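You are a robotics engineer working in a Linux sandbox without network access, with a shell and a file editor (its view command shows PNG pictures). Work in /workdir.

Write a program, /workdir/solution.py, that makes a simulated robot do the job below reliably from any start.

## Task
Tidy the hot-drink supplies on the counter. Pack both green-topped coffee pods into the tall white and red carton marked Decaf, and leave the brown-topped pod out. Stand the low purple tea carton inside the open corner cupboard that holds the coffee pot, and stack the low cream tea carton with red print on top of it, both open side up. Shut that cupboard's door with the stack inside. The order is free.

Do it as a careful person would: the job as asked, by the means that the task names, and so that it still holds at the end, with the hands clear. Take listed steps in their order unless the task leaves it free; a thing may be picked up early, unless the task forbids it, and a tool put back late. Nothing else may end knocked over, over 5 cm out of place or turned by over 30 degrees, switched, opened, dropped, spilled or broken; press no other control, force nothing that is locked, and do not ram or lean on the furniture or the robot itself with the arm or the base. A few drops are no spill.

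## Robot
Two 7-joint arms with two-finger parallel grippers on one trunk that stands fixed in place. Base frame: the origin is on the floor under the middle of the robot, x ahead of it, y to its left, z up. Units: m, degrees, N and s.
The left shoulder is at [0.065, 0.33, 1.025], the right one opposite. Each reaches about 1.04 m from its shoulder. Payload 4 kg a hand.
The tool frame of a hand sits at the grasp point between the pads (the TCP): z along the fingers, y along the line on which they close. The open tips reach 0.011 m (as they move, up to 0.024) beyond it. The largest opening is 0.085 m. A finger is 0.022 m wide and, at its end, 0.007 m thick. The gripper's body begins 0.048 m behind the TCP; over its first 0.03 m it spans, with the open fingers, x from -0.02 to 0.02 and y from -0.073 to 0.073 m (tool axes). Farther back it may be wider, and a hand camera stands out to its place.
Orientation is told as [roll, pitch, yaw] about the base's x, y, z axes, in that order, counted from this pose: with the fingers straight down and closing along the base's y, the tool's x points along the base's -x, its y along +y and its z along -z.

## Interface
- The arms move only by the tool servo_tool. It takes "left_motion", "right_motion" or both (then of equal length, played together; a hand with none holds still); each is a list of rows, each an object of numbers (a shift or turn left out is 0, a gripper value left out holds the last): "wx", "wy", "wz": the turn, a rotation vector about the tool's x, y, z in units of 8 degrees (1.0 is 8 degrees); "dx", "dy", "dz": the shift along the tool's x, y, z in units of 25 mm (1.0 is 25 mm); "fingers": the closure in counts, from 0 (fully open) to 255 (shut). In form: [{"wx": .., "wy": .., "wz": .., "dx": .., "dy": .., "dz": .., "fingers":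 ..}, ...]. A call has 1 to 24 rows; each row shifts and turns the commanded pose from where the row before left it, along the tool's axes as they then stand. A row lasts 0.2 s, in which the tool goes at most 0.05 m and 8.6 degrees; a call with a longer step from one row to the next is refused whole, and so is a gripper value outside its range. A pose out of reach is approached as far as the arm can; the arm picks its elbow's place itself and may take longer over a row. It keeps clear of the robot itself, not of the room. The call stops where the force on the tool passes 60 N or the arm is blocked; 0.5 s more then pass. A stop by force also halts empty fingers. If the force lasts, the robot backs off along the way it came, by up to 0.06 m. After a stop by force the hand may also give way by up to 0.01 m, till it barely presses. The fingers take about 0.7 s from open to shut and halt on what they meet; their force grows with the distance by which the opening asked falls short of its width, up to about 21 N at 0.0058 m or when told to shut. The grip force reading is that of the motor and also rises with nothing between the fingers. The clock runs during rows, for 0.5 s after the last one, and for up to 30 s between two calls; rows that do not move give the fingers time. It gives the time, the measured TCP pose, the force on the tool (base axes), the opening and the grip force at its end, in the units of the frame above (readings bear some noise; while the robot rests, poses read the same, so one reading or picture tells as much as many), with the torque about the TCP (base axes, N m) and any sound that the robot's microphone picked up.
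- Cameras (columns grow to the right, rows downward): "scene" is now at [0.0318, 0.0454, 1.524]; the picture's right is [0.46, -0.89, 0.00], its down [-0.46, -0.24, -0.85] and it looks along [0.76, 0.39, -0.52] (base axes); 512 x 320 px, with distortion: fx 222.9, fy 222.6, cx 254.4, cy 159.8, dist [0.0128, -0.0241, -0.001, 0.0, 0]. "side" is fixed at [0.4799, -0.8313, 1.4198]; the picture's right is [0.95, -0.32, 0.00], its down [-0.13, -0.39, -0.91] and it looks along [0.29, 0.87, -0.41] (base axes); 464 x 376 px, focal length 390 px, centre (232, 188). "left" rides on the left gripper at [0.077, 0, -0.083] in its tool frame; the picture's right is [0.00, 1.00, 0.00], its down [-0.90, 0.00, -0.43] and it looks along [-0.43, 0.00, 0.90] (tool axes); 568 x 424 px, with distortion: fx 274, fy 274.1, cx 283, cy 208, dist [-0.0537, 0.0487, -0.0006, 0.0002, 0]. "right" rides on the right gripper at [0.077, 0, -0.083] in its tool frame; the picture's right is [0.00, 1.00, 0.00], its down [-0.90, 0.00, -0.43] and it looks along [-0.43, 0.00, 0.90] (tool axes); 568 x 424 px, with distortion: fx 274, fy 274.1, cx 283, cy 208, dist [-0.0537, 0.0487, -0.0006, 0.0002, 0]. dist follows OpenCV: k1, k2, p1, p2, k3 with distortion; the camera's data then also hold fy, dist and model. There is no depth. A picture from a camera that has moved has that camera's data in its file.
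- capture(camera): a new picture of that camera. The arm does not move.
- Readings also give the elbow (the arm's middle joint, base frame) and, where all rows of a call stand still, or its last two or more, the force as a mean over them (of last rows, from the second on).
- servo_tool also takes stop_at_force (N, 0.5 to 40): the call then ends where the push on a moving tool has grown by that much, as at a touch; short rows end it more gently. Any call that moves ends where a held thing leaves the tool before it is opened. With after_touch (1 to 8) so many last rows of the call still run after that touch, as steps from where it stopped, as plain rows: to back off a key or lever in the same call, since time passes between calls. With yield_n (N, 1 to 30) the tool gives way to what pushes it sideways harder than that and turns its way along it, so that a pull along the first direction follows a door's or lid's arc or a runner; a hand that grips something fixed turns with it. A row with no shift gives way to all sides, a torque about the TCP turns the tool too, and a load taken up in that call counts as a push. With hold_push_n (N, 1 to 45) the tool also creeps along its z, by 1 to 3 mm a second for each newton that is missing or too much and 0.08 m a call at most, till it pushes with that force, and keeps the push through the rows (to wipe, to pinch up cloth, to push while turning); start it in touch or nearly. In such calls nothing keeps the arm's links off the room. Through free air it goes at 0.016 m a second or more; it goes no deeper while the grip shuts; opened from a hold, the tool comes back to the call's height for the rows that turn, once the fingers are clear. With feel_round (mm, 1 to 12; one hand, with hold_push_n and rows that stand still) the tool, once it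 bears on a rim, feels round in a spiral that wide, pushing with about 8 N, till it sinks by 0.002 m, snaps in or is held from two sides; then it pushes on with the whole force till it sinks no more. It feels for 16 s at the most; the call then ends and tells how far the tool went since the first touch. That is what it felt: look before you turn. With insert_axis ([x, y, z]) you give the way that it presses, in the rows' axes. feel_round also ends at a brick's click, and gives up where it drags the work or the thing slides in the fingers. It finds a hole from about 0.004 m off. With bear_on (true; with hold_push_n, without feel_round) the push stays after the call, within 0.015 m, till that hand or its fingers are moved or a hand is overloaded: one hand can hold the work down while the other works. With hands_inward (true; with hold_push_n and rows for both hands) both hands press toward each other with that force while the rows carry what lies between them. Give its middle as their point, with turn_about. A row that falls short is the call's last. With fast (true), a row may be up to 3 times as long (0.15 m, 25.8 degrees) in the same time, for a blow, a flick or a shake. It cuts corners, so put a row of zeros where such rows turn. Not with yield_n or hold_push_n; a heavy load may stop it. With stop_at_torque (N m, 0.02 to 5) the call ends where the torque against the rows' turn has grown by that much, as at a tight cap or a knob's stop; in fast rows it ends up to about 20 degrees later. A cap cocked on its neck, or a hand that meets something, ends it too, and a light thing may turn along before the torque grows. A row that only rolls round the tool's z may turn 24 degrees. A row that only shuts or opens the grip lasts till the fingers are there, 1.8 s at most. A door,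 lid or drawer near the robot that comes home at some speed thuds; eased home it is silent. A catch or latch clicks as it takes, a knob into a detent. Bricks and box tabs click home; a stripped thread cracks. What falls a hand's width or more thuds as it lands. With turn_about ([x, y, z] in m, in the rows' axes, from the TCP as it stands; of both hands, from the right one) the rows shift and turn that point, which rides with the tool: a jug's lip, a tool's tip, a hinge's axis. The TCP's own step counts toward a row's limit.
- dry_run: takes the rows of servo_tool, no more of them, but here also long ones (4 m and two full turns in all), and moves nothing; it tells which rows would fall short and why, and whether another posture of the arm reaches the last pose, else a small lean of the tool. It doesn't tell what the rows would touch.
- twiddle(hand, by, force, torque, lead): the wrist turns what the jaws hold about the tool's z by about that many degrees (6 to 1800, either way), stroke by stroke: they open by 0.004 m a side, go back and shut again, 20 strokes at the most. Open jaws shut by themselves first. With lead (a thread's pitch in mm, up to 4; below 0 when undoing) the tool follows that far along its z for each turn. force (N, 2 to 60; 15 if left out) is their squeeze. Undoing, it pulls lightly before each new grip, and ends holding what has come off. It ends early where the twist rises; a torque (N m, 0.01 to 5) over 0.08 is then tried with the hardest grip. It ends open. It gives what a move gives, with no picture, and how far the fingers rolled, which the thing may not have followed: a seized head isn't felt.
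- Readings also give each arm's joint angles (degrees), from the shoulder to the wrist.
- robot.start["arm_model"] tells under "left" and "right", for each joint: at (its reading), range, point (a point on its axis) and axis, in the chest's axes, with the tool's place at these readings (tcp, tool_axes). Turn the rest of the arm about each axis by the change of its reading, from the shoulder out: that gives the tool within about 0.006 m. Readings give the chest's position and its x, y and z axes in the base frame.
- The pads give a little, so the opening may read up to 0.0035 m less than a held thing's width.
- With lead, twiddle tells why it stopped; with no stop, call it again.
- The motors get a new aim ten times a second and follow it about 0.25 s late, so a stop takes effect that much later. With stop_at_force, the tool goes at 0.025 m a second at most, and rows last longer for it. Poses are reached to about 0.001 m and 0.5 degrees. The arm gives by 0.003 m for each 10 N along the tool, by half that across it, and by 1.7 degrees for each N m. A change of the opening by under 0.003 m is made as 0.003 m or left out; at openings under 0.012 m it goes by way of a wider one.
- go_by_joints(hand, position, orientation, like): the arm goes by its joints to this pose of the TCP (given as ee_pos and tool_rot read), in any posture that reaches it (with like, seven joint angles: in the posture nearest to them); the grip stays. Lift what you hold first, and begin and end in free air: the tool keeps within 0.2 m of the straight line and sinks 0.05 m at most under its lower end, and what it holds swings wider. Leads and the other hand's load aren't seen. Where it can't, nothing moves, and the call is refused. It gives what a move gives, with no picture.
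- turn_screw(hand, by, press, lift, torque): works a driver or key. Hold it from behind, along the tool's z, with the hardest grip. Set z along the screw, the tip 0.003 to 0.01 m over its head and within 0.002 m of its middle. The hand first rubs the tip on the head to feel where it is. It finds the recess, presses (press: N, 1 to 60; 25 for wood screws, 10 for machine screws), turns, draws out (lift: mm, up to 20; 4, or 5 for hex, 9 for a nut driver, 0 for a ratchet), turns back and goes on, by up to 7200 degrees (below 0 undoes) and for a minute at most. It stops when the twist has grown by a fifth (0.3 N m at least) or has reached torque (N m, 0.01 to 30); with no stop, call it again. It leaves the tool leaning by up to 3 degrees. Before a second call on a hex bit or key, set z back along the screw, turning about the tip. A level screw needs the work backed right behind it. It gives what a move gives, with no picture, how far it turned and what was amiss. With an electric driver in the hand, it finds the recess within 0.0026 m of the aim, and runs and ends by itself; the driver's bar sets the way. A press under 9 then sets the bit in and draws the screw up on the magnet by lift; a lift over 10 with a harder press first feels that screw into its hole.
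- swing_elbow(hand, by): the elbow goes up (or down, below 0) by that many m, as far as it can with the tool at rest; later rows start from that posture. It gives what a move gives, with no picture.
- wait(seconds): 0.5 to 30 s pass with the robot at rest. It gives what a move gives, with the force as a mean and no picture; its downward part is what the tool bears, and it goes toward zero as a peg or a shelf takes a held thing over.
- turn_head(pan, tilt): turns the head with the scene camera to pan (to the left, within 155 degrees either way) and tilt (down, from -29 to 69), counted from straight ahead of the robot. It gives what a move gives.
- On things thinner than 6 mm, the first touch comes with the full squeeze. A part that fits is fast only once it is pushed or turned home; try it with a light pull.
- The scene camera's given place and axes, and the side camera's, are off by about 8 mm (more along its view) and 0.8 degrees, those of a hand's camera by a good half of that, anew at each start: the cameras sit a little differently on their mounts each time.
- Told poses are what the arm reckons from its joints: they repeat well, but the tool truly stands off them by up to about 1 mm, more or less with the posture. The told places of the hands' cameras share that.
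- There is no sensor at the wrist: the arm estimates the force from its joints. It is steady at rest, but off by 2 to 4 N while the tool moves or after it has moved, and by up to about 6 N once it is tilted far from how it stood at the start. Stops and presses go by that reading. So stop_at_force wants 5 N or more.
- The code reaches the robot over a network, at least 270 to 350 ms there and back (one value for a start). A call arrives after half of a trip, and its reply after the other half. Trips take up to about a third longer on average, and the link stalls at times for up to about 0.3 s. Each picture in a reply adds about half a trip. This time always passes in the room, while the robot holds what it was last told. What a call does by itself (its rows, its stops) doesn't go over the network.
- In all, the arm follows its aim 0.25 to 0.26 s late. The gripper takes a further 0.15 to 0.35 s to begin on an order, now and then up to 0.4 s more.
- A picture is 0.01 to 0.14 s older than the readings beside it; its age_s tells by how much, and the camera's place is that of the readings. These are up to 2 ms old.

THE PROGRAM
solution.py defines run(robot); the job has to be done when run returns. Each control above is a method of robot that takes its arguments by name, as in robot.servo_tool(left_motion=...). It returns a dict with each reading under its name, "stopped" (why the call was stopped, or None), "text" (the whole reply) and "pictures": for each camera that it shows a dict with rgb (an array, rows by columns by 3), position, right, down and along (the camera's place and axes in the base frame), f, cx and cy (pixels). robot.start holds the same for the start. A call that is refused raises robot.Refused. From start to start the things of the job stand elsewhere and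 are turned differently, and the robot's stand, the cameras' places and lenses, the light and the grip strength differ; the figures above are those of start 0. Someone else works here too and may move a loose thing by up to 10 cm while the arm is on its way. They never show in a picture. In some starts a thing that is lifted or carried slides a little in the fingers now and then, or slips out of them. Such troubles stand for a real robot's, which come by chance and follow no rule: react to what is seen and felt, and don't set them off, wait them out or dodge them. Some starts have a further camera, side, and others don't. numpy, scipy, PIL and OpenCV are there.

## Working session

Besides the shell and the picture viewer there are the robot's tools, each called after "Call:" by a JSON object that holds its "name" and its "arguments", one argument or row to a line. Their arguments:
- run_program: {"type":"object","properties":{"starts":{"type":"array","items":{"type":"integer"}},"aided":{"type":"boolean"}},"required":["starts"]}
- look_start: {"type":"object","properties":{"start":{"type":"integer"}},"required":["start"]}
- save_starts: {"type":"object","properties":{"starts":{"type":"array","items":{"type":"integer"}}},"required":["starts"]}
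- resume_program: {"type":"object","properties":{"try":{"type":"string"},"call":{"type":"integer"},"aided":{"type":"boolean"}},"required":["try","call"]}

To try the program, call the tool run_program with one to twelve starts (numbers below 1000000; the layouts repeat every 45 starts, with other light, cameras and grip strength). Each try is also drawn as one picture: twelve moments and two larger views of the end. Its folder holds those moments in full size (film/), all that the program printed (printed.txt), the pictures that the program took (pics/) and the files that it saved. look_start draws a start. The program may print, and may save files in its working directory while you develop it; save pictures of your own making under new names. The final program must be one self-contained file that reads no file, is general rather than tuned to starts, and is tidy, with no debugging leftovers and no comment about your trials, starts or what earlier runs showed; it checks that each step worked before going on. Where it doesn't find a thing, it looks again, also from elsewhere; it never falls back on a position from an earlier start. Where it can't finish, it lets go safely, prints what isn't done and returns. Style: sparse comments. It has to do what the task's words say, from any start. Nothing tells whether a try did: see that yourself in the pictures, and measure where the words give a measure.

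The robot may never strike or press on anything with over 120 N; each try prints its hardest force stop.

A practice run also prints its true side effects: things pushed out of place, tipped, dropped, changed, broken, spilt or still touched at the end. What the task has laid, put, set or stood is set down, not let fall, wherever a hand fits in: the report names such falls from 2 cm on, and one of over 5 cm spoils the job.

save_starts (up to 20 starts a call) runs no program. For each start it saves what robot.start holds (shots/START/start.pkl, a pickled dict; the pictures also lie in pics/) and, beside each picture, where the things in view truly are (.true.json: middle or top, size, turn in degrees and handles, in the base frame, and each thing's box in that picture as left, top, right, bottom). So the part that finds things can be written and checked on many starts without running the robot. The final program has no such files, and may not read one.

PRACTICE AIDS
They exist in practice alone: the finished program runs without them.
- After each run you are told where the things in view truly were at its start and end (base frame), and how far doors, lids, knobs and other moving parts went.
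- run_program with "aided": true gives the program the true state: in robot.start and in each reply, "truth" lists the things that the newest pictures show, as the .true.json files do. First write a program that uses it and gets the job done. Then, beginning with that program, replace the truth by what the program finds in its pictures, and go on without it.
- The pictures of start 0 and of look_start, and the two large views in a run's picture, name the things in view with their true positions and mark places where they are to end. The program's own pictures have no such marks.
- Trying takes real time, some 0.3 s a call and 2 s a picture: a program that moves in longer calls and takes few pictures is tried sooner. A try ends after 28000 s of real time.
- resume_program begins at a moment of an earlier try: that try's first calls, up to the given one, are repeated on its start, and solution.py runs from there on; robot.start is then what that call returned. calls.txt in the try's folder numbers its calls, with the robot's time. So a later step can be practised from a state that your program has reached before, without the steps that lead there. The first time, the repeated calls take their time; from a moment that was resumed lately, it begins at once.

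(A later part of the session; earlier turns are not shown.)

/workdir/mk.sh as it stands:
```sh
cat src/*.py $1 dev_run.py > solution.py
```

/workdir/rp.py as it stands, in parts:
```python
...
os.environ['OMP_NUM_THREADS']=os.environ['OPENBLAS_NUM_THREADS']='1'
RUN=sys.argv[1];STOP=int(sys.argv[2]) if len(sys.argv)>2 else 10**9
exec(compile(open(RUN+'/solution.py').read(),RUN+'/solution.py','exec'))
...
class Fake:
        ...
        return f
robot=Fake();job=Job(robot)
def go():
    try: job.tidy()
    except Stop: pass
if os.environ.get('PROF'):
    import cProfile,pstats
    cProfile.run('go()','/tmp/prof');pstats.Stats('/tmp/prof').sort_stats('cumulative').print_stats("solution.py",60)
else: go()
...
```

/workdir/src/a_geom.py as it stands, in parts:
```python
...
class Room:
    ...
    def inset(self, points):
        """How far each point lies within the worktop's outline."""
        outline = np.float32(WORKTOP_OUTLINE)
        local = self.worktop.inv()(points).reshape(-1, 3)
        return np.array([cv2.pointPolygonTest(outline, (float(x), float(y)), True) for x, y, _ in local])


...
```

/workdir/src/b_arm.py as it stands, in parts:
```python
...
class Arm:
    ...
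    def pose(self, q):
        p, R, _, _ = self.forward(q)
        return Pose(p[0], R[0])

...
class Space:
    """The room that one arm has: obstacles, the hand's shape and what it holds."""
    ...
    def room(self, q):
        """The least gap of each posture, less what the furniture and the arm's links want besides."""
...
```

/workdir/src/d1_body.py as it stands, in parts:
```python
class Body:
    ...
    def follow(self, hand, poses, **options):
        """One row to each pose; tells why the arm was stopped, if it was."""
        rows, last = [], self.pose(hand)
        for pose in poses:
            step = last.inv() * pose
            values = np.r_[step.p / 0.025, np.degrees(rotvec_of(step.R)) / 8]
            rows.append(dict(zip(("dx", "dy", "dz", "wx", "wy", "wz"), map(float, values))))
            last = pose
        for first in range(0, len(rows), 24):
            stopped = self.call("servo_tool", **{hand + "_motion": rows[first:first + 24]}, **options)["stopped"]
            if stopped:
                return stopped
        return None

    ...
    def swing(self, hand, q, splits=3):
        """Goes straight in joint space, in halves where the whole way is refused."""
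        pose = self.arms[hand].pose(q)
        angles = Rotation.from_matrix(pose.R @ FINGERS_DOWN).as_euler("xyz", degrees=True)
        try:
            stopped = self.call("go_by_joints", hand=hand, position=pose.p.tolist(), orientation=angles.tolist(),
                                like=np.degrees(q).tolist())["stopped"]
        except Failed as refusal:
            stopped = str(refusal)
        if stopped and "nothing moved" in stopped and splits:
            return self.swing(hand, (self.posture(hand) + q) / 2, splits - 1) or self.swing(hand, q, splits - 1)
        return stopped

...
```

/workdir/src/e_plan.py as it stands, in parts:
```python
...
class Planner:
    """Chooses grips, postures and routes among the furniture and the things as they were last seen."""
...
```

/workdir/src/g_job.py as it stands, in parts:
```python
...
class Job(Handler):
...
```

View /workdir/runs/030_start129/film.png

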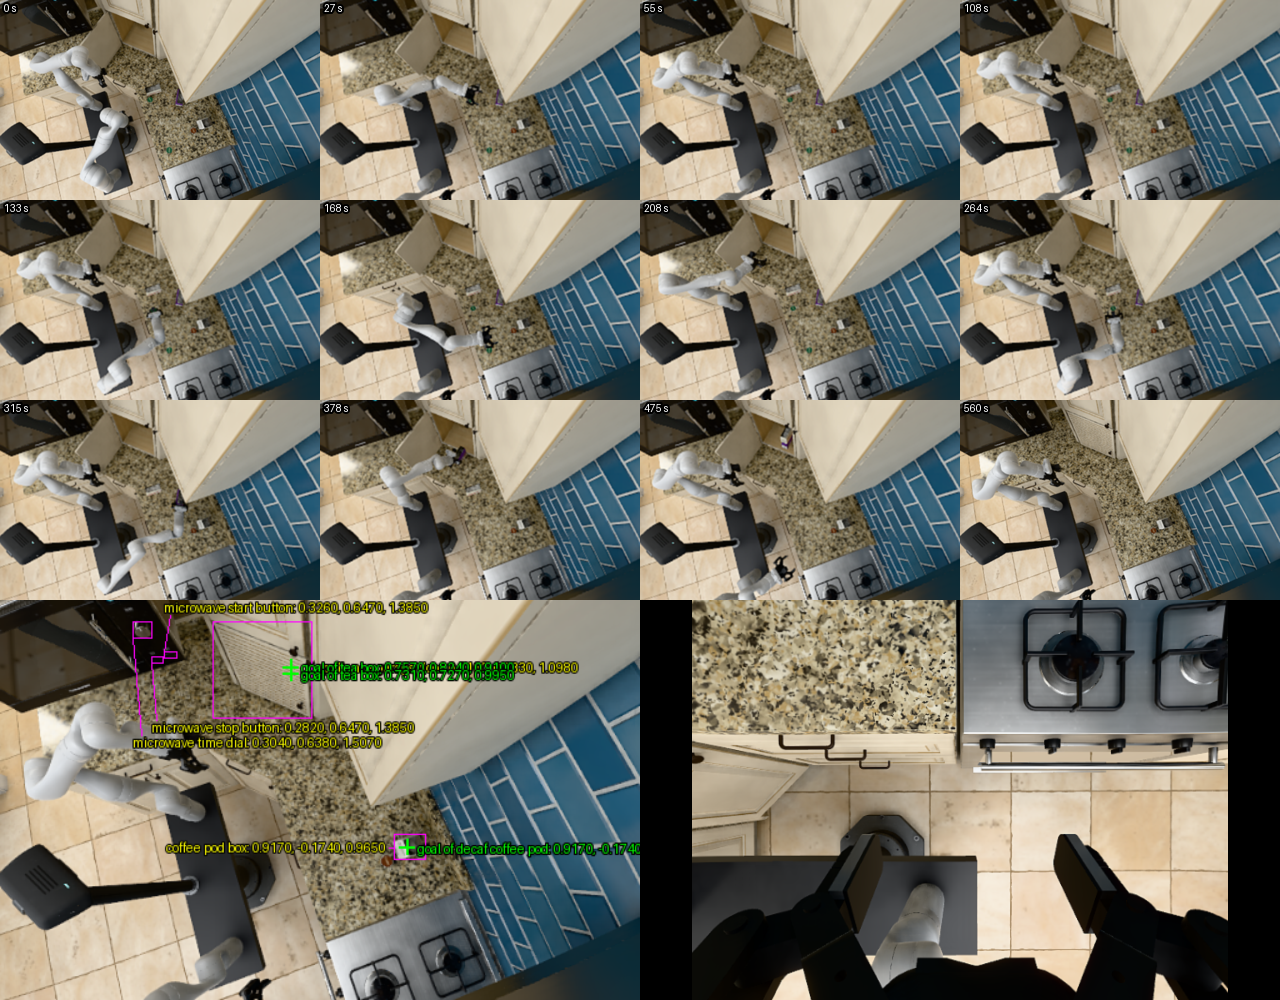

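```bash
cd /workdir; sed -n 40,110p runs/030_start129/calls.txt | tr '\n' ';' | sed 's/servo_tool/s/g; s/capture/C/g; s/go_by_joints/J/g'; ls runs/030_start129 runs/030_start129/film; ls runs/030_start129/pics | tr '\n' ' '
```

```text
40 134.7 s s;41 137.2 s s;42 138.6 s s;43 140.8 s s;44 142.2 s s;45 148.1 s s;46 149.9 s s;47 155.9 s J;48 156.1 s C;49 159.7 s s;50 160.0 s C;51 164.8 s J;52 165.1 s C;53 168.2 s s;54 168.6 s C;55 180.2 s J;56 183.9 s s;57 185.1 s s;58 185.4 s C;59 189.5 s s;60 195.3 s s;61 197.0 s s;62 197.4 s C;63 200.2 s s;64 200.5 s C;65 205.2 s s;66 205.6 s C;67 208.2 s s;68 208.6 s C;69 217.0 s s;70 218.4 s s;71 223.3 s s;72 223.6 s C;73 225.4 s s;74 225.8 s C;75 229.3 s s;76 229.7 s C;77 231.7 s s;78 233.3 s s;79 235.2 s s;80 235.5 s C;81 241.2 s s;82 241.6 s C;83 245.3 s s;84 245.6 s C;85 247.1 s s;86 250.4 s s;87 250.7 s C;88 252.6 s s;89 254.4 s s;90 256.4 s s;91 256.7 s C;92 260.0 s s;93 264.4 s s;94 264.7 s C;95 266.5 s s;96 266.8 s C;97 270.4 s s;98 270.6 s C;99 272.7 s s;100 274.3 s s;101 276.1 s s;102 276.4 s C;103 282.8 s s;104 283.8 s s;105 284.1 s C;106 287.7 s s;107 288.0 s C;108 289.6 s s;109 292.9 s s;110 293.1 s C;runs/030_start129:
calls.txt
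film
film.png
pics
printed.txt
solution.py

runs/030_start129/film:
00_0s.png
01_27s.png
02_55s.png
03_108s.png
04_133s.png
05_168s.png
06_208s.png
07_264s.png
08_315s.png
09_378s.png
10_475s.png
11_560s.png
000_left.json 000_left.png 000_right.json 000_right.png 000_scene.json 000_scene.png 000_side.json 000_side.png 007_left.json 007_left.png 010_left.json 010_left.png 012_left.json 012_left.png 017_left.json 017_left.png 021_right.json 021_right.png 027_left.json 027_left.png 029_left.json 029_left.png 032_left.json 032_left.png 034_left.json 034_left.png 041_right.json 041_right.png 043_right.json 043_right.png 046_right.json 046_right.png 050_right.json 050_right.png 063_left.json 063_left.png 066_left.json 066_left.png 068_left.json 068_left.png 071_left.json 071_left.png 076_right.json 076_right.png 081_left.json 081_left.png 083_left.json 083_left.png 085_left.json 085_left.png 088_left.json 088_left.png 093_right.json 093_right.png 095_right.json 095_right.png 097_right.json 097_right.png 102_right.json 102_right.png 104_right.json 104_right.png 106_right.json 106_right.png 110_right.json 110_right.png 114_right.json 114_right.png 118_right.json 118_right.png 120_right.json 120_right.png 122_right.json 122_right.png 126_right.json 126_right.png 130_right.json 130_right.png 132_right.json 132_right.png 135_right.json 135_right.png 140_right.json 140_right.png 143_right.json 143_right.png 145_right.json 145_right.png 147_right.json 147_right.png 152_right.json 152_right.png 158_right.json 158_right.png 161_right.json 161_right.png 167_right.json 167_right.png 172_left.json 172_left.png 174_left.json 174_left.png 176_left.json 176_left.png 180_left.json 180_left.png 184_left.json 184_left.png 186_left.json 186_left.png 192_left.json 192_left.png 195_left.json 195_left.png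 197_left.json 197_left.png 199_left.json 199_left.png 203_left.json 203_left.png 205_left.json 205_left.png 207_left.json 207_left.png 211_left.json 211_left.png 217_left.json 217_left.png 220_left.json 220_left.png 222_left.json 222_left.png 224_left.json 224_left.png 226_left.json 226_left.png 231_right.json 231_right.png 233_right.json 233_right.png 236_left.json 236_left.png 238_left.json 238_left.png 241_left.json 241_left.png 258_left.json 258_left.png 
```

```bash
cd /workdir; cp solution.py clean_v1.py; sh mk.sh
```

```text
(no output)
```

Call:
{"name": "run_program", "arguments": {
  "starts": [129,136],
  "aided": true
}}

```text
start 129: the program ran to its end; ended at 544 s after 222 calls; force stops 0; side effects: none; picture: runs/031_start129/film.png
truly, at the start (base frame, m): decaf coffee pod middle [0.566, 0.172, 0.91], turned -81.0 degrees; coffee pod box middle [0.917, -0.174, 0.965], turned -1.0 degrees; decaf coffee pod middle [0.576, -0.278, 0.91], turned -114.0 degrees; tea box middle [0.821, 0.103, 0.929], turned 60.0 degrees; appliance garage top [0.757, 0.824, 0.91], turned -45.0 degrees; tea box middle [0.622, 0.25, 0.929], turned -2.0 degrees; appliance garage door middle [0.338, 0.685, 1.098], turned to 95.0 degrees (shut 0.0, open 95.0); microwave start button middle [0.326, 0.647, 1.385], slid to -0.0 (shut 0.0, open 0.002); microwave stop button middle [0.282, 0.647, 1.385], slid to -0.0 (shut 0.0, open 0.002); microwave time dial middle [0.304, 0.638, 1.507], turned to 0.0 degrees (shut 0.0, open 330.0)
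truly, at the end (base frame, m): decaf coffee pod middle [0.928, -0.169, 0.953], turned -143.0 degrees; coffee pod box middle [0.917, -0.174, 0.965], turned -1.0 degrees; decaf coffee pod middle [0.907, -0.176, 0.913], turned -155.0 degrees; tea box middle [0.733, 0.729, 0.947], turned 46.0 degrees; appliance garage top [0.757, 0.824, 0.91], turned -45.0 degrees; tea box middle [0.735, 0.729, 1.028], turned 46.0 degrees; appliance garage door middle [0.616, 0.683, 1.098], turned to -0.0 degrees (shut 0.0, open 95.0); microwave start button middle [0.326, 0.647, 1.385], slid to -0.0 (shut 0.0, open 0.002); microwave stop button middle [0.282, 0.647, 1.385], slid to -0.0 (shut 0.0, open 0.002); microwave time dial middle [0.304, 0.638, 1.507], turned to 0.0 degrees (shut 0.0, open 330.0)
truly, parts that move: appliance garage door turns from 0 (shut) to 95 (open) degrees: 95 at the start, -0 to 95 on the way, -0 at the end; microwave start button slides from 0 (shut) to 2 (open) mm: -0 at the start, -0 to -0 on the way, -0 at the end; microwave stop button slides from 0 (shut) to 2 (open) mm: -0 at the start, -0 to -0 on the way, -0 at the end; microwave time dial turns from 0 (shut) to 330 (open) degrees: 0 at the start, 0 to 0 on the way, 0 at the end; utensil cabinet top drawer slides from 0 (shut) to 390 (open) mm: 0 at the start, 0 to 0 on the way, 0 at the end; gas range front left knob turns from 0 (shut) to 160 (open) degrees: 0 at the start, 0 to 0 on the way, 0 at the end; corner cabinet drawer slides from 0 (shut) to 380 (open) mm: 0 at the start, 0 to 0 on the way, 0 at the end; utensil cabinet middle drawer slides from 0 (shut) to 390 (open) mm: 0 at the start, 0 to 0 on the way, 0 at the end
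[38] there is no way to carry the green pod
[222] Done.

start 136: the program ran to its end; ended at 494 s after 193 calls; force stops 0; side effects: none; picture: runs/031_start136/film.png
truly, at the start (base frame, m): decaf coffee pod middle [0.548, -0.235, 0.91], turned -140.0 degrees; coffee pod box middle [0.903, -0.041, 0.965], turned 73.0 degrees; decaf coffee pod middle [0.841, -0.26, 0.91], turned -67.0 degrees; tea box middle [0.887, 0.144, 0.929], turned 170.0 degrees; appliance garage top [0.757, 0.724, 0.91], turned -45.0 degrees; tea box middle [0.657, 0.002, 0.929], turned 133.0 degrees; appliance garage door middle [0.338, 0.585, 1.098], turned to 95.0 degrees (shut 0.0, open 95.0); microwave stop button middle [0.282, 0.547, 1.385], slid to -0.0 (shut 0.0, open 0.002); microwave start button middle [0.326, 0.547, 1.385], slid to -0.0 (shut 0.0, open 0.002); microwave time dial middle [0.304, 0.538, 1.507], turned to 0.0 degrees (shut 0.0, open 330.0)
truly, at the end (base frame, m): decaf coffee pod middle [0.894, -0.03, 0.953], turned -116.0 degrees; coffee pod box middle [0.904, -0.041, 0.965], turned 73.0 degrees; decaf coffee pod middle [0.893, -0.039, 0.913], turned -43.0 degrees; tea box middle [0.732, 0.624, 0.947], turned -136.0 degrees; appliance garage top [0.757, 0.724, 0.91], turned -45.0 degrees; tea box middle [0.73, 0.622, 1.028], turned -135.0 degrees; appliance garage door middle [0.616, 0.583, 1.098], turned to -0.0 degrees (shut 0.0, open 95.0); microwave start button middle [0.326, 0.547, 1.385], slid to -0.0 (shut 0.0, open 0.002); microwave stop button middle [0.282, 0.547, 1.385], slid to -0.0 (shut 0.0, open 0.002); microwave time dial middle [0.304, 0.538, 1.507], turned to 0.0 degrees (shut 0.0, open 330.0); microwave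 door middle [0.024, 0.563, 1.5], turned to 0.0 degrees (shut 0.0, open 100.0)
truly, parts that move: appliance garage door turns from 0 (shut) to 95 (open) degrees: 95 at the start, -0 to 95 on the way, -0 at the end; microwave stop button slides from 0 (shut) to 2 (open) mm: -0 at the start, -0 to -0 on the way, -0 at the end; microwave start button slides from 0 (shut) to 2 (open) mm: -0 at the start, -0 to -0 on the way, -0 at the end; microwave time dial turns from 0 (shut) to 330 (open) degrees: 0 at the start, 0 to 0 on the way, 0 at the end; utensil cabinet top drawer slides from 0 (shut) to 390 (open) mm: 0 at the start, 0 to 0 on the way, 0 at the end; microwave door turns from 0 (shut) to 100 (open) degrees: 0 at the start, 0 to 0 on the way, 0 at the end; gas range front left knob turns from 0 (shut) to 160 (open) degrees: 0 at the start, 0 to 0 on the way, 0 at the end; corner cabinet drawer slides from 0 (shut) to 380 (open) mm: 0 at the start, 0 to 0 on the way, 0 at the end
[100] the left hand was stopped in row 5 (left hand): the held thing left the tool; the commanded pose is now the measured one
[193] Done.
```

```bash
cd /workdir; head -32 runs/031_start129/log.txt | cut -c1-250; grep -A14 "move cream carton OnPurple" runs/031_start136/log.txt | cut -c1-200
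```

```text
[21 t65 r94] room e [ 1. -6.] -0.0
[25 t76 r110] room e [2. 3.] 0.1
[25 t76 r128] stock 9 views; decaf [ 0.45 -0.5   0.96] e[ 1 -2  0]-1; purple [ 0.36 -0.23  0.93] e[ 1 -1  0]0; cream [ 0.16 -0.08  0.93] e[-1  0  0]0; brown [ 0.36 -0.53  0.91] e[ 1 -2  0]; green [ 0.1  -0.16  0.91] e[ 0 -1  0]; green [ 0.11 -0.61  0
[25 t76 r130] move green pod IntoDecaf right 48 0.078 0.49
[30 t112 r170]    follow green m5.2 e[ 0 -2  0] 
[32 t114 r174]    follow green m5.0 e[ 0 -2  0] 
[34 t118 r180]    follow green m3.3 e[ 0 -2  0] 
[36 t122 r184]    squeeze 0.0484 18.1
[38 t124 r188]    hold s0.36 e[ 0 -2  1] F18 slid 1 turned 0
[38 t124 r188] >> there is no way to carry the green pod
[41 t131 r200]    descend 1
[68 t200 r300] stock 9 views; decaf [ 0.45 -0.5   0.96] e[ 1 -2  0]-1; purple [ 0.36 -0.23  0.93] e[ 1 -1  0]1; cream [ 0.16 -0.08  0.93] e[0 0 0]0; brown [ 0.36 -0.53  0.91] e[ 1 -2  0]; green [ 0.11 -0.61  0.91] e[ 0 -2  0]; green [ 0.1  -0.24  0.9
[68 t200 r301] move green pod IntoDecaf right 48 0.078 0.50
[72 t214 r322]    follow green m5.6 e[ 0 -1  0] 
[74 t217 r326]    follow green m5.3 e[ 0 -1  0] 
[76 t220 r332]    follow green m3.8 e[ 0 -1  0] 
[78 t224 r338]    squeeze 0.0484 17.3
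[80 t226 r343]    hold s0.37 e[ 0 -1  1] F18 slid 1 turned 0
[82 t232 r355]    hold s0.35 e[ 0 -1  0] F17 slid 1 turned 0
[82 t232 r356]    follow decaf m3.9 e[ 0 -2  0]-1 
[84 t236 r364]    hold s0.31 e[ 0 -1  0] F17 slid 1 turned 0
[86 t241 r374]    descend None
[87 t241 r375]    hold s0.31 e[0 0 1] F17 slid 2 turned 0
[88 t243 r379]    heard thud
[91 t247 r386]    follow decaf m4.4 e[-1 -2  0]-1 
[91 t247 r387] move green pod IntoDecaf right 38 0.078 0.46
[94 t255 r401]    follow green m5.9 e[ 0 -1  0] 
[96 t257 r404]    follow green m4.9 e[ 0 -1  0] 
[98 t260 r411]    follow green m3.6 e[ 0 -1  0] 
[100 t264 r415]    squeeze 0.0488 17.6
[102 t266 r420]    hold s0.38 e[ 0 -2  1] F18 slid 1 turned 0
[105 t273 r436]    hold s0.41 e[-1 -1  1] F18 slid 1 turned 0
[91 t233 r396] move cream carton OnPurple left 39 0.085 0.35
[93 t239 r405]    follow cream m6.2 e[0 0 0]-0 
[95 t242 r409]    follow cream m5.7 e[0 0 0]-0 
[97 t246 r416]    follow cream m2.5 e[0 0 0]-0 
[99 t249 r422]    squeeze 0.0653 9.7
[100 t251 r425] >> the left hand was stopped in row 5 (left hand): the held thing left the tool; the commanded pose is now the measured one
[125 t312 r523] stock 9 views; decaf [ 0.45 -0.26  0.96] e[1 0 0]0; purple [0.27 0.4  0.95] e[ 0 -2  2]-0; brown [ 0.25 -0.56  0.91] e[ 1 -1  0]; cream [ 0.19 -0.22  0.93] e[-1  0  0]0
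[125 t312 r524] move cream carton OnPurple left 25 0.085 0.53
[127 t324 r540]    follow cream m7.1 e[-1 -1  0]-1 
[129 t327 r545]    follow cream m6.1 e[-1 -1  0]-1 
[131 t331 r551]    follow cream m2.7 e[-1 -1  0]-1 
[133 t334 r557]    squeeze 0.0653 9.4
[135 t337 r565]    hold s0.43 e[-1  0  0]-0 F9 slid 1 turned 0
[145 t360 r615]    hold s0.36 e[0 0 0]-0 F9 slid 1 turned 0
[147 t363 r623]    hold s0.35 e[0 0 0]-1 F9 slid 2 turned 0
[148 t367 r630]    follow purple m5.6 e[-1 -1  2]0 
[150 t371 r641]    hold s0.33 e[1 1 3]-0 tilt4 F9 slid 4 turned 4
[152 t376 r651]    descend 1
[156 t382 r663]    follow cream m7.1 e[ 1  1 -1]-1 
[177 t439 r751] stock 9 views; purple [0.27 0.4  0.95] e[-1 -1  2]0; cream [0.27 0.4  1.03] e[ 0  2 -1]0; decaf [ 0.45 -0.26  0.96] e[1 0 0]0; brown [ 0.25 -0.56  0.91] e[ 0 -1  0]
[178 t446 r761] door left [ 0.    1.21  0.35  1.4   1.12  0.6  -0.35  0.4   0.75]
[188 t480 r825]    heard click
```

```bash
cd /workdir; mkdir -p /tmp/rp && cd /tmp/rp && sed 's#^RUN=sys.argv\[1\]#RUN="/workdir/"+sys.argv[1]#' /workdir/rp.py > rp.py && python3 - <<'E'
s=open('rp.py').read()
s=s.replace("robot=Fake();job=Job(robot)","""robot=Fake();job=Job(robot)
_pl=Planner.places;_ca=Planner.carry;_ro=Space.route
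def pl(s,hand,thing,tool,goal,near,*a):
    r=_pl(s,hand,thing,tool,goal,near,*a);_print(robot.i,'places',hand,len(r),'near',np.degrees(near).round(),[(round(w.cost,2),np.degrees(w.first).round()) for w in r[:3]]);return r
def ca(s,hand,thing,tool,q0,q1):
    r=_ca(s,hand,thing,tool,q0,q1);_print(robot.i,'carry',np.degrees(q0).round(),np.degrees(q1).round(),r[0].room([q0,q1]),None if r[1] is None else len(r[1]),'inset',s.scene.room.inset(np.array([thing.pose.p])));return r
Planner.places=pl;Planner.carry=ca""")
open('rp.py','w').write(s)
E
timeout 550 python3 rp.py runs/031_start129 39 2>&1 | cut -c1-330 | tail -30
```

```text
25 places right 0 near [ 30.  41. -18.  68.   1.  44.  23.] []
25 places right 0 near [ 38.  50. -11.  45.   3.  71.  20.] []
25 places right 2 near [ 40.  36.   5.  84. -48.  30.  64.] [(np.float64(1.67), array([ 33.,  38.,  43.,  59., -32.,  49.,  10.])), (np.float64(1.93), array([ 13.,  35.,   1.,  58.,   7.,  46., -12.]))]
25 places right 2 near [ 41.  36.   7.  84. -49.  30.  65.] [(np.float64(1.67), array([ 33.,  38.,  44.,  59., -33.,  50.,  11.])), (np.float64(1.88), array([17., 35.,  7., 58.,  1., 46., -8.]))]
25 places left 0 near [  36.   34.    2.   79.   30.   73. -107.] []
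25 places right 4 near [ 19.  44. -23.  72. -25.  42.  68.] [(np.float64(1.75), array([ 25.,  35.,  24.,  59., -14.,  46.,   1.])), (np.float64(1.75), array([ 25.,  35.,  24.,  59., -14.,  46.,   0.])), (np.float64(1.76), array([ 24.,  35.,  24.,  59., -14.,  46.,   0.]))]
25 places right 6 near [ 20.  44. -22.  72. -26.  42.  69.] [(np.float64(1.67), array([ 39.,  42.,  60.,  60., -48.,  54.,  18.])), (np.float64(1.68), array([ 43.,  48.,  77.,  60., -64.,  62.,  23.])), (np.float64(1.75), array([ 25.,  35.,  25.,  59., -15.,  46.,   1.]))]
25 places right 5 near [ 21.  43. -18.  72. -30.  43.  71.] [(np.float64(1.68), array([ 31.,  37.,  39.,  59., -28.,  48.,   8.])), (np.float64(1.74), array([ 26.,  36.,  28.,  59., -17.,  47.,   2.])), (np.float64(1.76), array([ 24.,  35.,  22.,  59., -13.,  46.,  -0.]))]
25 places right 5 near [ 49.  37.  21.  85. -61.  36.  72.] [(np.float64(1.64), array([ 37.,  41.,  55.,  59., -43.,  53.,  15.])), (np.float64(1.76), array([ 27.,  36.,  28.,  59., -18.,  47.,   3.])), (np.float64(1.9), array([18., 35., 11., 58., -2., 46., -6.]))]
25 places right 2 near [ 34.  42.   5.  73. -50.  50.  83.] [(np.float64(1.59), array([ 42.,  46.,  71.,  60., -58.,  59.,  22.])), (np.float64(1.65), array([ 33.,  38.,  44.,  59., -33.,  50.,  11.]))]
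25 places right 3 near [ 36.  42.  10.  73. -54.  52.  84.] [(np.float64(1.63), array([ 35.,  39.,  48.,  59., -36.,  51.,  12.])), (np.float64(1.74), array([ 28.,  36.,  30.,  59., -20.,  47.,   4.])), (np.float64(1.78), array([ 25.,  35.,  24.,  59., -14.,  46.,   0.]))]
25 carry [ 34.  42.   5.  73. -50.  50.  83.] [ 42.  46.  71.  60. -58.  59.  22.] [0.023 0.071] 59 inset [0.102]
38 places right 0 near [ 42.  46.  71.  60. -58.  59.  22.] []
38 places right 0 near [ 33.  42.   3.  72. -49.  50.  81.] []
[38] there is no way to carry the green pod
38 places right 422 near [ 33.  42.   3.  72. -49.  50.  81.] [(np.float64(0.16), array([ 22.,  36.,   1.,  84., -51.,  51.,  93.])), (np.float64(0.16), array([ 22.,  36.,   1.,  84., -51.,  51.,  93.])), (np.float64(0.16), array([ 22.,  36.,   1.,  84., -51.,  51.,  93.]))]
38 carry [ 33.  42.   3.  72. -49.  50.  81.] [ 22.  36.   1.  84. -51.  51.  93.] [0.023 0.073] 8 inset [0.101]
```

```bash
cd /workdir; ls; wc -l src/*; ls runs | tail -12
```

```text
an.sh
base0.py
cam0.py
clean_v1.py
dev0.py
dev_run.py
dev_truth.py
e40.py
e41.py
e42.py
e43.py
ed.py
ex1.py
ex2.py
ex3.py
ex4.py
fe2.py
fe3.py
fe4.py
feas.py
held_new.pkl
held_old.pkl
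kin.py
lg.py
log.txt
mk.sh
mont.py
mouth.pkl
mv.py
off.py
off6.npy
pics
rp.py
rp2.py
runs
rv.py
servo_rows.pkl
shots
solution.py
src
src_bak1
start0
stub.py
t1.py
t10.py
t11.py
t12.py
t13.py
t14.py
t15.py
t16.py
t17.py
t18.py
t19.py
t2.py
t20.py
t21.py
t22.py
t23.py
t24.py
t25.py
t26.py
t27.py
t28.py
t29.py
t3.py
t30.py
t31.py
t32.py
t33.py
t34.py
t35.py
t36.py
t37.py
t38.py
t39.py
t4.py
t40.py
t41.py
t42.py
t43.py
t44.py
t45.py
t46.py
t47.py
t48.py
t49.py
t5.py
t6.py
t7.py
t8.py
t9.py
tr.py
v
x1.py
x2.py
x3.py
   221 src/a_geom.py
   224 src/b_arm.py
   150 src/c1_view.py
   246 src/c2_fit.py
   151 src/c3_finder.py
    69 src/d1_body.py
   144 src/d2_scene.py
   313 src/e_plan.py
    76 src/f_goals.py
   460 src/g_job.py
  2054 total
029_start86
029_start87
029_start88
029_start89
030_start101
030_start108
030_start115
030_start122
030_start129
030_start136
031_start129
031_start136
```

```bash
cd /workdir; cat src/e_plan.py
```

```text
@dataclass
class Grip:
    tool: Pose
    jaws: float
    widths: tuple
    cost: float


@dataclass
class Way:
    """Poses to pass in straight legs; the postures at its ends, on the way to it, and for the step after it."""
    poses: list
    cost: float
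    aim: object = None
    first: np.ndarray = None
    last: np.ndarray = None
    spaces: list = None
    margin: float = 0.0
    path: np.ndarray = None
    sequel: np.ndarray = None


@dataclass
class Hold:
    """The thing's pose in the tool's frame: as it was taken, as last seen, and as it will be once it stands level."""
    hand: str
    thing: Thing
    grip: Grip
    marks: Wire
    taken: Pose
    seen: Pose
    seat: Pose


@dataclass
class Stroke:
    """A push with shut fingers on the door's outer face: their height, pitch and slant with the door open and shut."""
    room: Room
    opened: np.ndarray
    shut: np.ndarray
    roll: float
    end: float

    def pose(self, angle, gap=0.0, radius=0.35):
        door = self.room.door(angle)
        height, pitch, slant = self.shut + (self.opened - self.shut) * angle / DOOR_OPEN
        R = aim(door.yaw + np.pi / 2 + slant, pitch, self.roll)
        tips = hand_balls(0)[-4:] * (1, 0, 1, 1) + (0, 0, 0, 0.002)
        reach = (tips[:, :3] @ R.T @ door.R[:, 1] + tips[:, 3]).max()
        return Pose(door((radius, DOOR_FACES[0] - reach - gap, height)), R)

    def approach(self, rest):
        """From the hand's rest round the door's free edge, if that is in the way, to before its outer face."""
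        angle = self.room.door_angle
        inward = np.clip(self.room.door().inv()(rest.p)[1] + 0.05, 0, 0.1)
        radius = DOOR_WIDTH + 0.05 if inward else 0.35
        beside, beyond = (self.pose(angle, gap, radius) for gap in (0.045 - inward, 0.045))
        return [rest, beside, beyond, self.pose(angle, 0.045)]


def ahead_of(tool):
    """The level direction in which the hand faces."""
    return np.cross(UP, tool.R[:, 1]) / np.linalg.norm(tool.R[:2, 1])


def spun(pose, about, angle):
    R = turn(UP * angle)
    return Pose(about + R @ (pose.p - about), R @ pose.R)


def pick_poses(tool):
    """Stand-off, above the grip, the grip, lifted."""
    return [tool.shifted(0.075 * UP - 0.04 * ahead_of(tool)), tool.shifted(0.055 * UP), tool, tool.shifted(LIFT * UP)]


def pod_grips(pod, shoulder):
    """At the top of a pod that stands on either end; along or across one that lies."""
    facing, axis = bearing(pod.pose.p - shoulder), pod.pose.R[:, 2]
    if abs(axis[2]) > 0.7:
        swerves, height = np.radians(np.arange(-100, 101, 20)), 0.02
    else:
        swerves, height = wrap(bearing(axis) - facing + np.radians([0, 90, 180, 270])), 0.009
    grips = []
    for swerve, pitch in itertools.product(swerves, np.radians([88, 74, 60, 48, 38, 28, 20])):
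        R = aim(facing + swerve, pitch)
        grips.append(Grip(Pose(pod.pose.p + height * UP - 0.005 * R[:, 2], R), 0.078, (0.03, 0.052),
                          0.3 * abs(pitch - 1.0) + 0.1 * abs(swerve)))
    return grips


def width_grips(carton):
    """Across the carton near one end, with the palm just clear of its rim."""
    grips = []
    for end, pitch in itertools.product((0, np.pi), np.radians([25, 32, 39, 46, 55, 70, 88])):
        yaw, below = carton.pose.yaw + end, 0.027
        inward = min(0.07, (0.033 - below * np.sin(pitch)) / np.cos(pitch))
        at = carton.top - below * UP + (inward - TEA_SIZE[0] / 2) * heading(yaw)
        grips.append(Grip(Pose(at, aim(yaw, pitch)), FULL_OPENING, (0.05, 0.068), 0.5 * abs(pitch - 0.68)))
    return grips


def wall_grips(carton):
    """On an end wall, with one finger inside the carton."""
    grips = []
    for end, side, pitch in itertools.product((-1, 1), (-1, 1), np.radians([30, 45, 60, 80])):
        yaw = carton.pose.yaw + side * np.pi / 2
        below = np.interp(pitch, np.radians([30, 45, 80]), (-0.004, 0, 0.006))
        at = carton.top + end * 0.066 * heading(carton.pose.yaw) - below * UP - 0.004 * np.cos(pitch) * heading(yaw)
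        lean = turn(-0.09 * end * heading(carton.pose.yaw + np.pi / 2))
        grips.append(Grip(Pose(at, lean @ aim(yaw, pitch)), 0.04, (0.001, 0.008), 0.8 + 0.8 * abs(pitch - 1.0)))
    return grips


class Planner:
    """Chooses grips, postures and routes among the furniture and the things as they were last seen."""

    def __init__(self, body, scene):
        self.body, self.scene = body, scene
        self.rests, self.parkings, self.failed_grips = {}, {}, []

    def space(self, hand, jaws, without=(), load=(), door=None, actual=False):
        """Unless actual, the other arm is taken to have gone to its rest."""
        room, other = self.scene.room, other_hand(hand)
        arm = self.body.arms[other].blocks(self.body.posture(other) if actual else self.rests[other])
        furniture = np.array(room.blocks() + room.door_blocks(door))
        furniture[:, -1] += 0 if self.scene.finder else 0.015
        loose = [thing.block() for thing in self.scene.things if thing not in without] + self.scene.unknown
        return Space(self.body.arms[hand], [*furniture, *arm], loose, jaws, load)

    def firm_grips(self, thing, hand):
        return pod_grips(thing, self.body.arms[hand].shoulder) if thing.is_pod else width_grips(thing)

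    def any_grips(self, thing, hand):
        return self.firm_grips(thing, hand) + ([] if thing.is_pod else wall_grips(thing))

    def feasible(self, hand, ways, spaces, near, seeds=10, margin=0.004):
        """The ways that the arm can follow, cheapest first; spaces holds the room for each leg."""
        arm = self.body.arms[hand]
        first, index = arm.postures([way.poses[0] for way in ways], near, seeds) if ways else ((), ())
        if not len(first):
            return []
        q, least, strain = first, spaces[0].room(first), arm.strain(first)
        for leg, space in enumerate([None, *spaces][:len(ways[0].poses)]):
            if leg:
                q, room, tight = space.track(q, [[ways[i].poses[leg]] for i in index])
                least, strain = np.minimum(least, room), np.maximum(strain, tight)
            good = (least > margin) & (strain < 1.1)
            if not good.any():
                return []
            first, index, q, least, strain = first[good], index[good], q[good], least[good], strain[good]
        cost = 1.5 * strain + 40 * np.maximum(0, 0.02 - least) + 0.08 * abs(first - near).sum(1)
        found = [Way(ways[i].poses, ways[i].cost + c, ways[i].aim, a, b, spaces, margin)
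                 for i, c, a, b in zip(index, cost, first, q)]
        return sorted(found, key=lambda way: way.cost)

    def works_from(self, hand, way, q):
        """Whether the way can also be followed from this posture at its first pose."""
        found = self.feasible(hand, [way], way.spaces, q, 1, 0.6 * way.margin)
        suits_sequel = way.sequel is None or abs(way.first - q).max() < 0.9
        return bool(found) and abs(found[0].first - q).max() < 0.1 and suits_sequel

    def choose_rests(self):
        for hand, side in zip(HANDS, (0.33, -0.42)):
            ways = [Way([Pose((x, side + y, z), aim(0, np.radians(pitch)))], abs(x - 0.31) + abs(y))
                    for x in (0.26, 0.31, 0.36) for y in (-0.06, 0, 0.06) for z in (1.25, 1.3) for pitch in (65, 85)]
            space = self.space(hand, FULL_OPENING, actual=True)
            found = self.feasible(hand, ways, [space], self.body.posture(hand), 6, 0.05)
            self.rests[hand] = found[0].first if found else self.body.posture(hand)
            self.parkings[hand] = found[:1]

    def viewpoints(self, hand, target, facing, distance, pitch):
        ways = []
        for swerve, dip, back in itertools.product((-0.6, -0.3, 0, 0.3, 0.6), (-0.25, 0, 0.25, 0.5), (0, 0.07, 0.14)):
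            R = aim(facing + swerve, pitch + dip)
            tool = Pose(target - R @ ((distance + back) * SIGHT + CAMERA_AT), R)
            ways.append(Way([tool], 1.5 * abs(swerve) + abs(dip) + 2 * back))
        return self.feasible(hand, ways, [self.space(hand, FULL_OPENING)], self.body.posture(hand), 6, 0.04)

    def failures(self, grip):
        return sum(shift < 0.02 and twist < 0.2 for shift, twist in map(grip.tool.gap, self.failed_grips))

    def picks(self, hand, thing, grips):
        found = []
        for jaws in {grip.jaws for grip in grips}:
            ways = [Way(pick_poses(grip.tool), grip.cost + self.failures(grip), grip)
                    for grip in grips if grip.jaws == jaws]
            found += self.feasible(hand, ways, [self.space(hand, jaws, [thing])] * 3, self.body.posture(hand))
        return sorted(found, key=lambda way: way.cost)

    def places(self, hand, thing, tool, goal, near, instead_of=None):
        """Ways to bring the thing, held by a tool at that pose, to the goal."""
        held, load = thing.pose.inv() * tool, thing.balls(tool)
        ways = [Way(goal.poses(spot * held), cost, spot) for spot, cost in goal.spots(thing)]
        bare = self.space(hand, goal.jaws, [thing, instead_of, goal.support])
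        ways = self.feasible(hand, ways, [self.space(hand, goal.jaws, [thing, instead_of], load), bare, bare], near, 6)
        for way in ways:
            way.cost += 0.6 * (abs(way.first - near).max() > 2.2)
        return sorted(ways, key=lambda way: way.cost)

    def carry(self, hand, thing, tool, q0, q1):
        """A route that keeps the thing upright and over the worktop, and low for as long as there is room."""
        arm, middle = self.body.arms[hand], tool.inv()(thing.pose.p)
        space = self.space(hand, FULL_OPENING, [thing], thing.balls(tool))

        def over(p, R):
            return self.scene.room.inset(p + R @ middle) > 0.01

        end, descent = arm.pose(q1), [q1]
        for pose in end.steps_to(end.shifted(min(0, arm.pose(q0).p[2] - end.p[2]) * UP), 0.015, 1):
            q, error = arm.solve(pose.p, pose.R, descent[-1], 4)
            if error[0] > 1e-3 or space.room(q)[0] < 0.015 or arm.strain(q)[0] > 0.9:
                break
            descent.append(q[0])
        for rise in [descent[::-1]] * (len(descent) > 3) + [[q1]]:
            path = space.route(q0, rise[0], 0.015, tool.R.T @ UP, over)
            if path is not None:
                return space, np.vstack([path, *rise])
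        return space, None

    def transfer(self, thing, grips_for, goal, tries=8):
        """The cheapest hand and pick from which the thing can also be brought to the goal."""
        options = [(way.cost, hand, way) for hand in HANDS if goal.within_reach(self.body.arms[hand])
                   for way in self.picks(hand, thing, grips_for(thing, hand))]
        plans, hopeless = [], set()
        for cost, hand, pick in sorted(options, key=lambda option: option[0]):
            tool = pick.aim.tool
            kind = (hand, round(tool.R[2, 2], 2), pick.aim.jaws, 0 if thing.is_pod else id(pick.aim))
            if kind in hopeless:
                continue
            if len(plans) >= tries or plans and cost > min(plan[0] for plan in plans):
                break
            places = self.places(hand, thing, tool, goal, pick.last)
            if not places:
                hopeless.add(kind)
            plans += [(cost + place.cost, hand, pick, place) for place in places[:1]]
        for cost, hand, pick, place in sorted(plans, key=lambda plan: plan[0]):
            pick.path = self.space(hand, pick.aim.jaws).route(self.body.posture(hand), pick.first, 0.02)
            if pick.path is not None and self.carry(hand, thing, pick.aim.tool, pick.last, place.first)[1] is not None:
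                pick.sequel = place.first
                return hand, pick
        return None

    def free_spots(self, thing, xs, ys, yaws):
        """Upright poses on the worktop that leave room round the thing."""
        room, others = self.scene.room, [other.block() for other in self.scene.besides(thing)]
        shape = Thing(thing.kind, Pose.flat(0, 0, 0)).balls(Pose.flat(0, 0, 0))
        height = COUNTER_Z + thing.size[2] / 2
        spots = [room.worktop * Pose.flat(x, y, yaw, height) for x, y, yaw in itertools.product(xs, ys, yaws)]
        gaps = clearance(others + room.door_blocks(), np.array([spot(shape[:, :3]) for spot in spots]), shape[:, 3])
        return [(spot, 5 * max(0, 0.1 - gap)) for spot, gap in zip(spots, gaps)
                if gap > 0.035 and room.inset(spot(shape[:, :3])).min() > 0.04]

    def refuges(self, thing):
        """Places to set down a held thing, the nearer the better."""
        here = self.scene.room.worktop.inv() * thing.pose
        spots = self.free_spots(thing, (here.p[0], 0.1, 0.17, 0.24), (here.p[1], *np.arange(-0.56, 0.2, 0.08)),
                                here.yaw + np.radians(np.arange(0, 180, 30)))
        spots = [(spot, cost + np.linalg.norm(spot.p - thing.pose.p)) for spot, cost in spots]
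        return sorted(spots, key=lambda choice: choice[1])[:60]

    def stations(self, thing, goal):
        """Places on the worktop from which a hand can take the thing on to its goal."""
        standing = Thing(thing.kind, Pose.flat(*thing.pose.p[:2], 0, COUNTER_Z + thing.size[2] / 2))
        finishes = []
        for hand in HANDS:
            for grip in {round(grip.tool.R[2, 2], 2): grip for grip in self.firm_grips(standing, hand)}.values():
                places = self.places(hand, standing, grip.tool, goal, self.rests[hand], thing)
                finishes += [(grip.cost + place.cost, hand, grip, place.first) for place in places[:1]]
        if not finishes:
            return []
        _, hand, grip, near = min(finishes, key=lambda finish: finish[0])
        yaws = np.radians(np.arange(0, 360, 20))
        spots = self.free_spots(thing, (0.1, 0.17, 0.24), np.arange(-0.52, 0.06, 0.08), yaws)
        ways = [Way(pick_poses(spot * standing.pose.inv() * grip.tool), cost, spot) for spot, cost in spots]
        best = {}
        for way in self.feasible(hand, ways, [self.space(hand, grip.jaws, [thing])] * 3, near, 3, 0.015):
            best.setdefault(id(way.aim), (way.aim, way.cost))
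        return list(best.values())[:40]

    def stack_headings(self):
        """Headings for the lower carton that leave a hand room to set the upper one on it."""
        cupboard, headings = self.scene.room.cupboard, []
        spaces = {hand: [self.space(hand, FULL_OPENING, self.scene.things)] * 3 for hand in HANDS}
        for swerve in np.radians([-24, -12, 0, 12, 24]):
            upper = Thing("cream", cupboard * Pose.flat(*STACK_SPOT, swerve, SHELF_Z + 1.5 * TEA_SIZE[2]))
            ways = [Way(OnShelf(self.scene, []).poses(grip.tool), 0) for grip in width_grips(upper)[:2]]
            if any(self.feasible(hand, ways, spaces[hand], self.rests[hand], 10, 0.012) for hand in HANDS):
                headings.append(swerve)
        return headings or [0]

    def door_stroke(self):
        """The hand and way that push the door shut, or else a good part of the way."""
        room = self.scene.room
        opened = [np.array([wrist - 0.25 * np.sin(pitch), pitch, slant])
                  for wrist in (1.27, 1.3) for pitch in (0.35, 0.55, 0.75) for slant in (0.6, 1.2, 1.4)]
        shut = [np.array([1.12, pitch, slant]) for pitch in (0.3, 0.6) for slant in (-0.35, 0.1)]
        rolls = (-1.57, -0.4, 0, 0.4, 0.8, 1.57)
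        for end, hand in itertools.product((0, 0.45 * room.door_angle), HANDS):
            angles = np.linspace(room.door_angle, end, 2 + int((room.door_angle - end) / 0.15))
            strokes = [Stroke(room, *shape, end) for shape in itertools.product(opened, shut, rolls)]
            ways = [Way([*stroke.approach(self.body.pose(hand)), *map(stroke.pose, angles), stroke.pose(end, 0.06)],
                        0.2 * abs(stroke.shut[2]) + 0.1 * abs(stroke.roll), stroke) for stroke in strokes]
            doors = [room.door_angle - 0.02] * 3 + [*(angles - 0.08), end - 0.08]
            spaces = [self.space(hand, 0, door=angle) for angle in doors]
            for space in spaces:
                space.elbow_room = 0.022
            for seeds in (1, 5):
                found = self.feasible(hand, ways, spaces, self.body.posture(hand), seeds, 0.006)
                if found:
                    return hand, found[0]
        raise Failed("there is no way to push the door")
```

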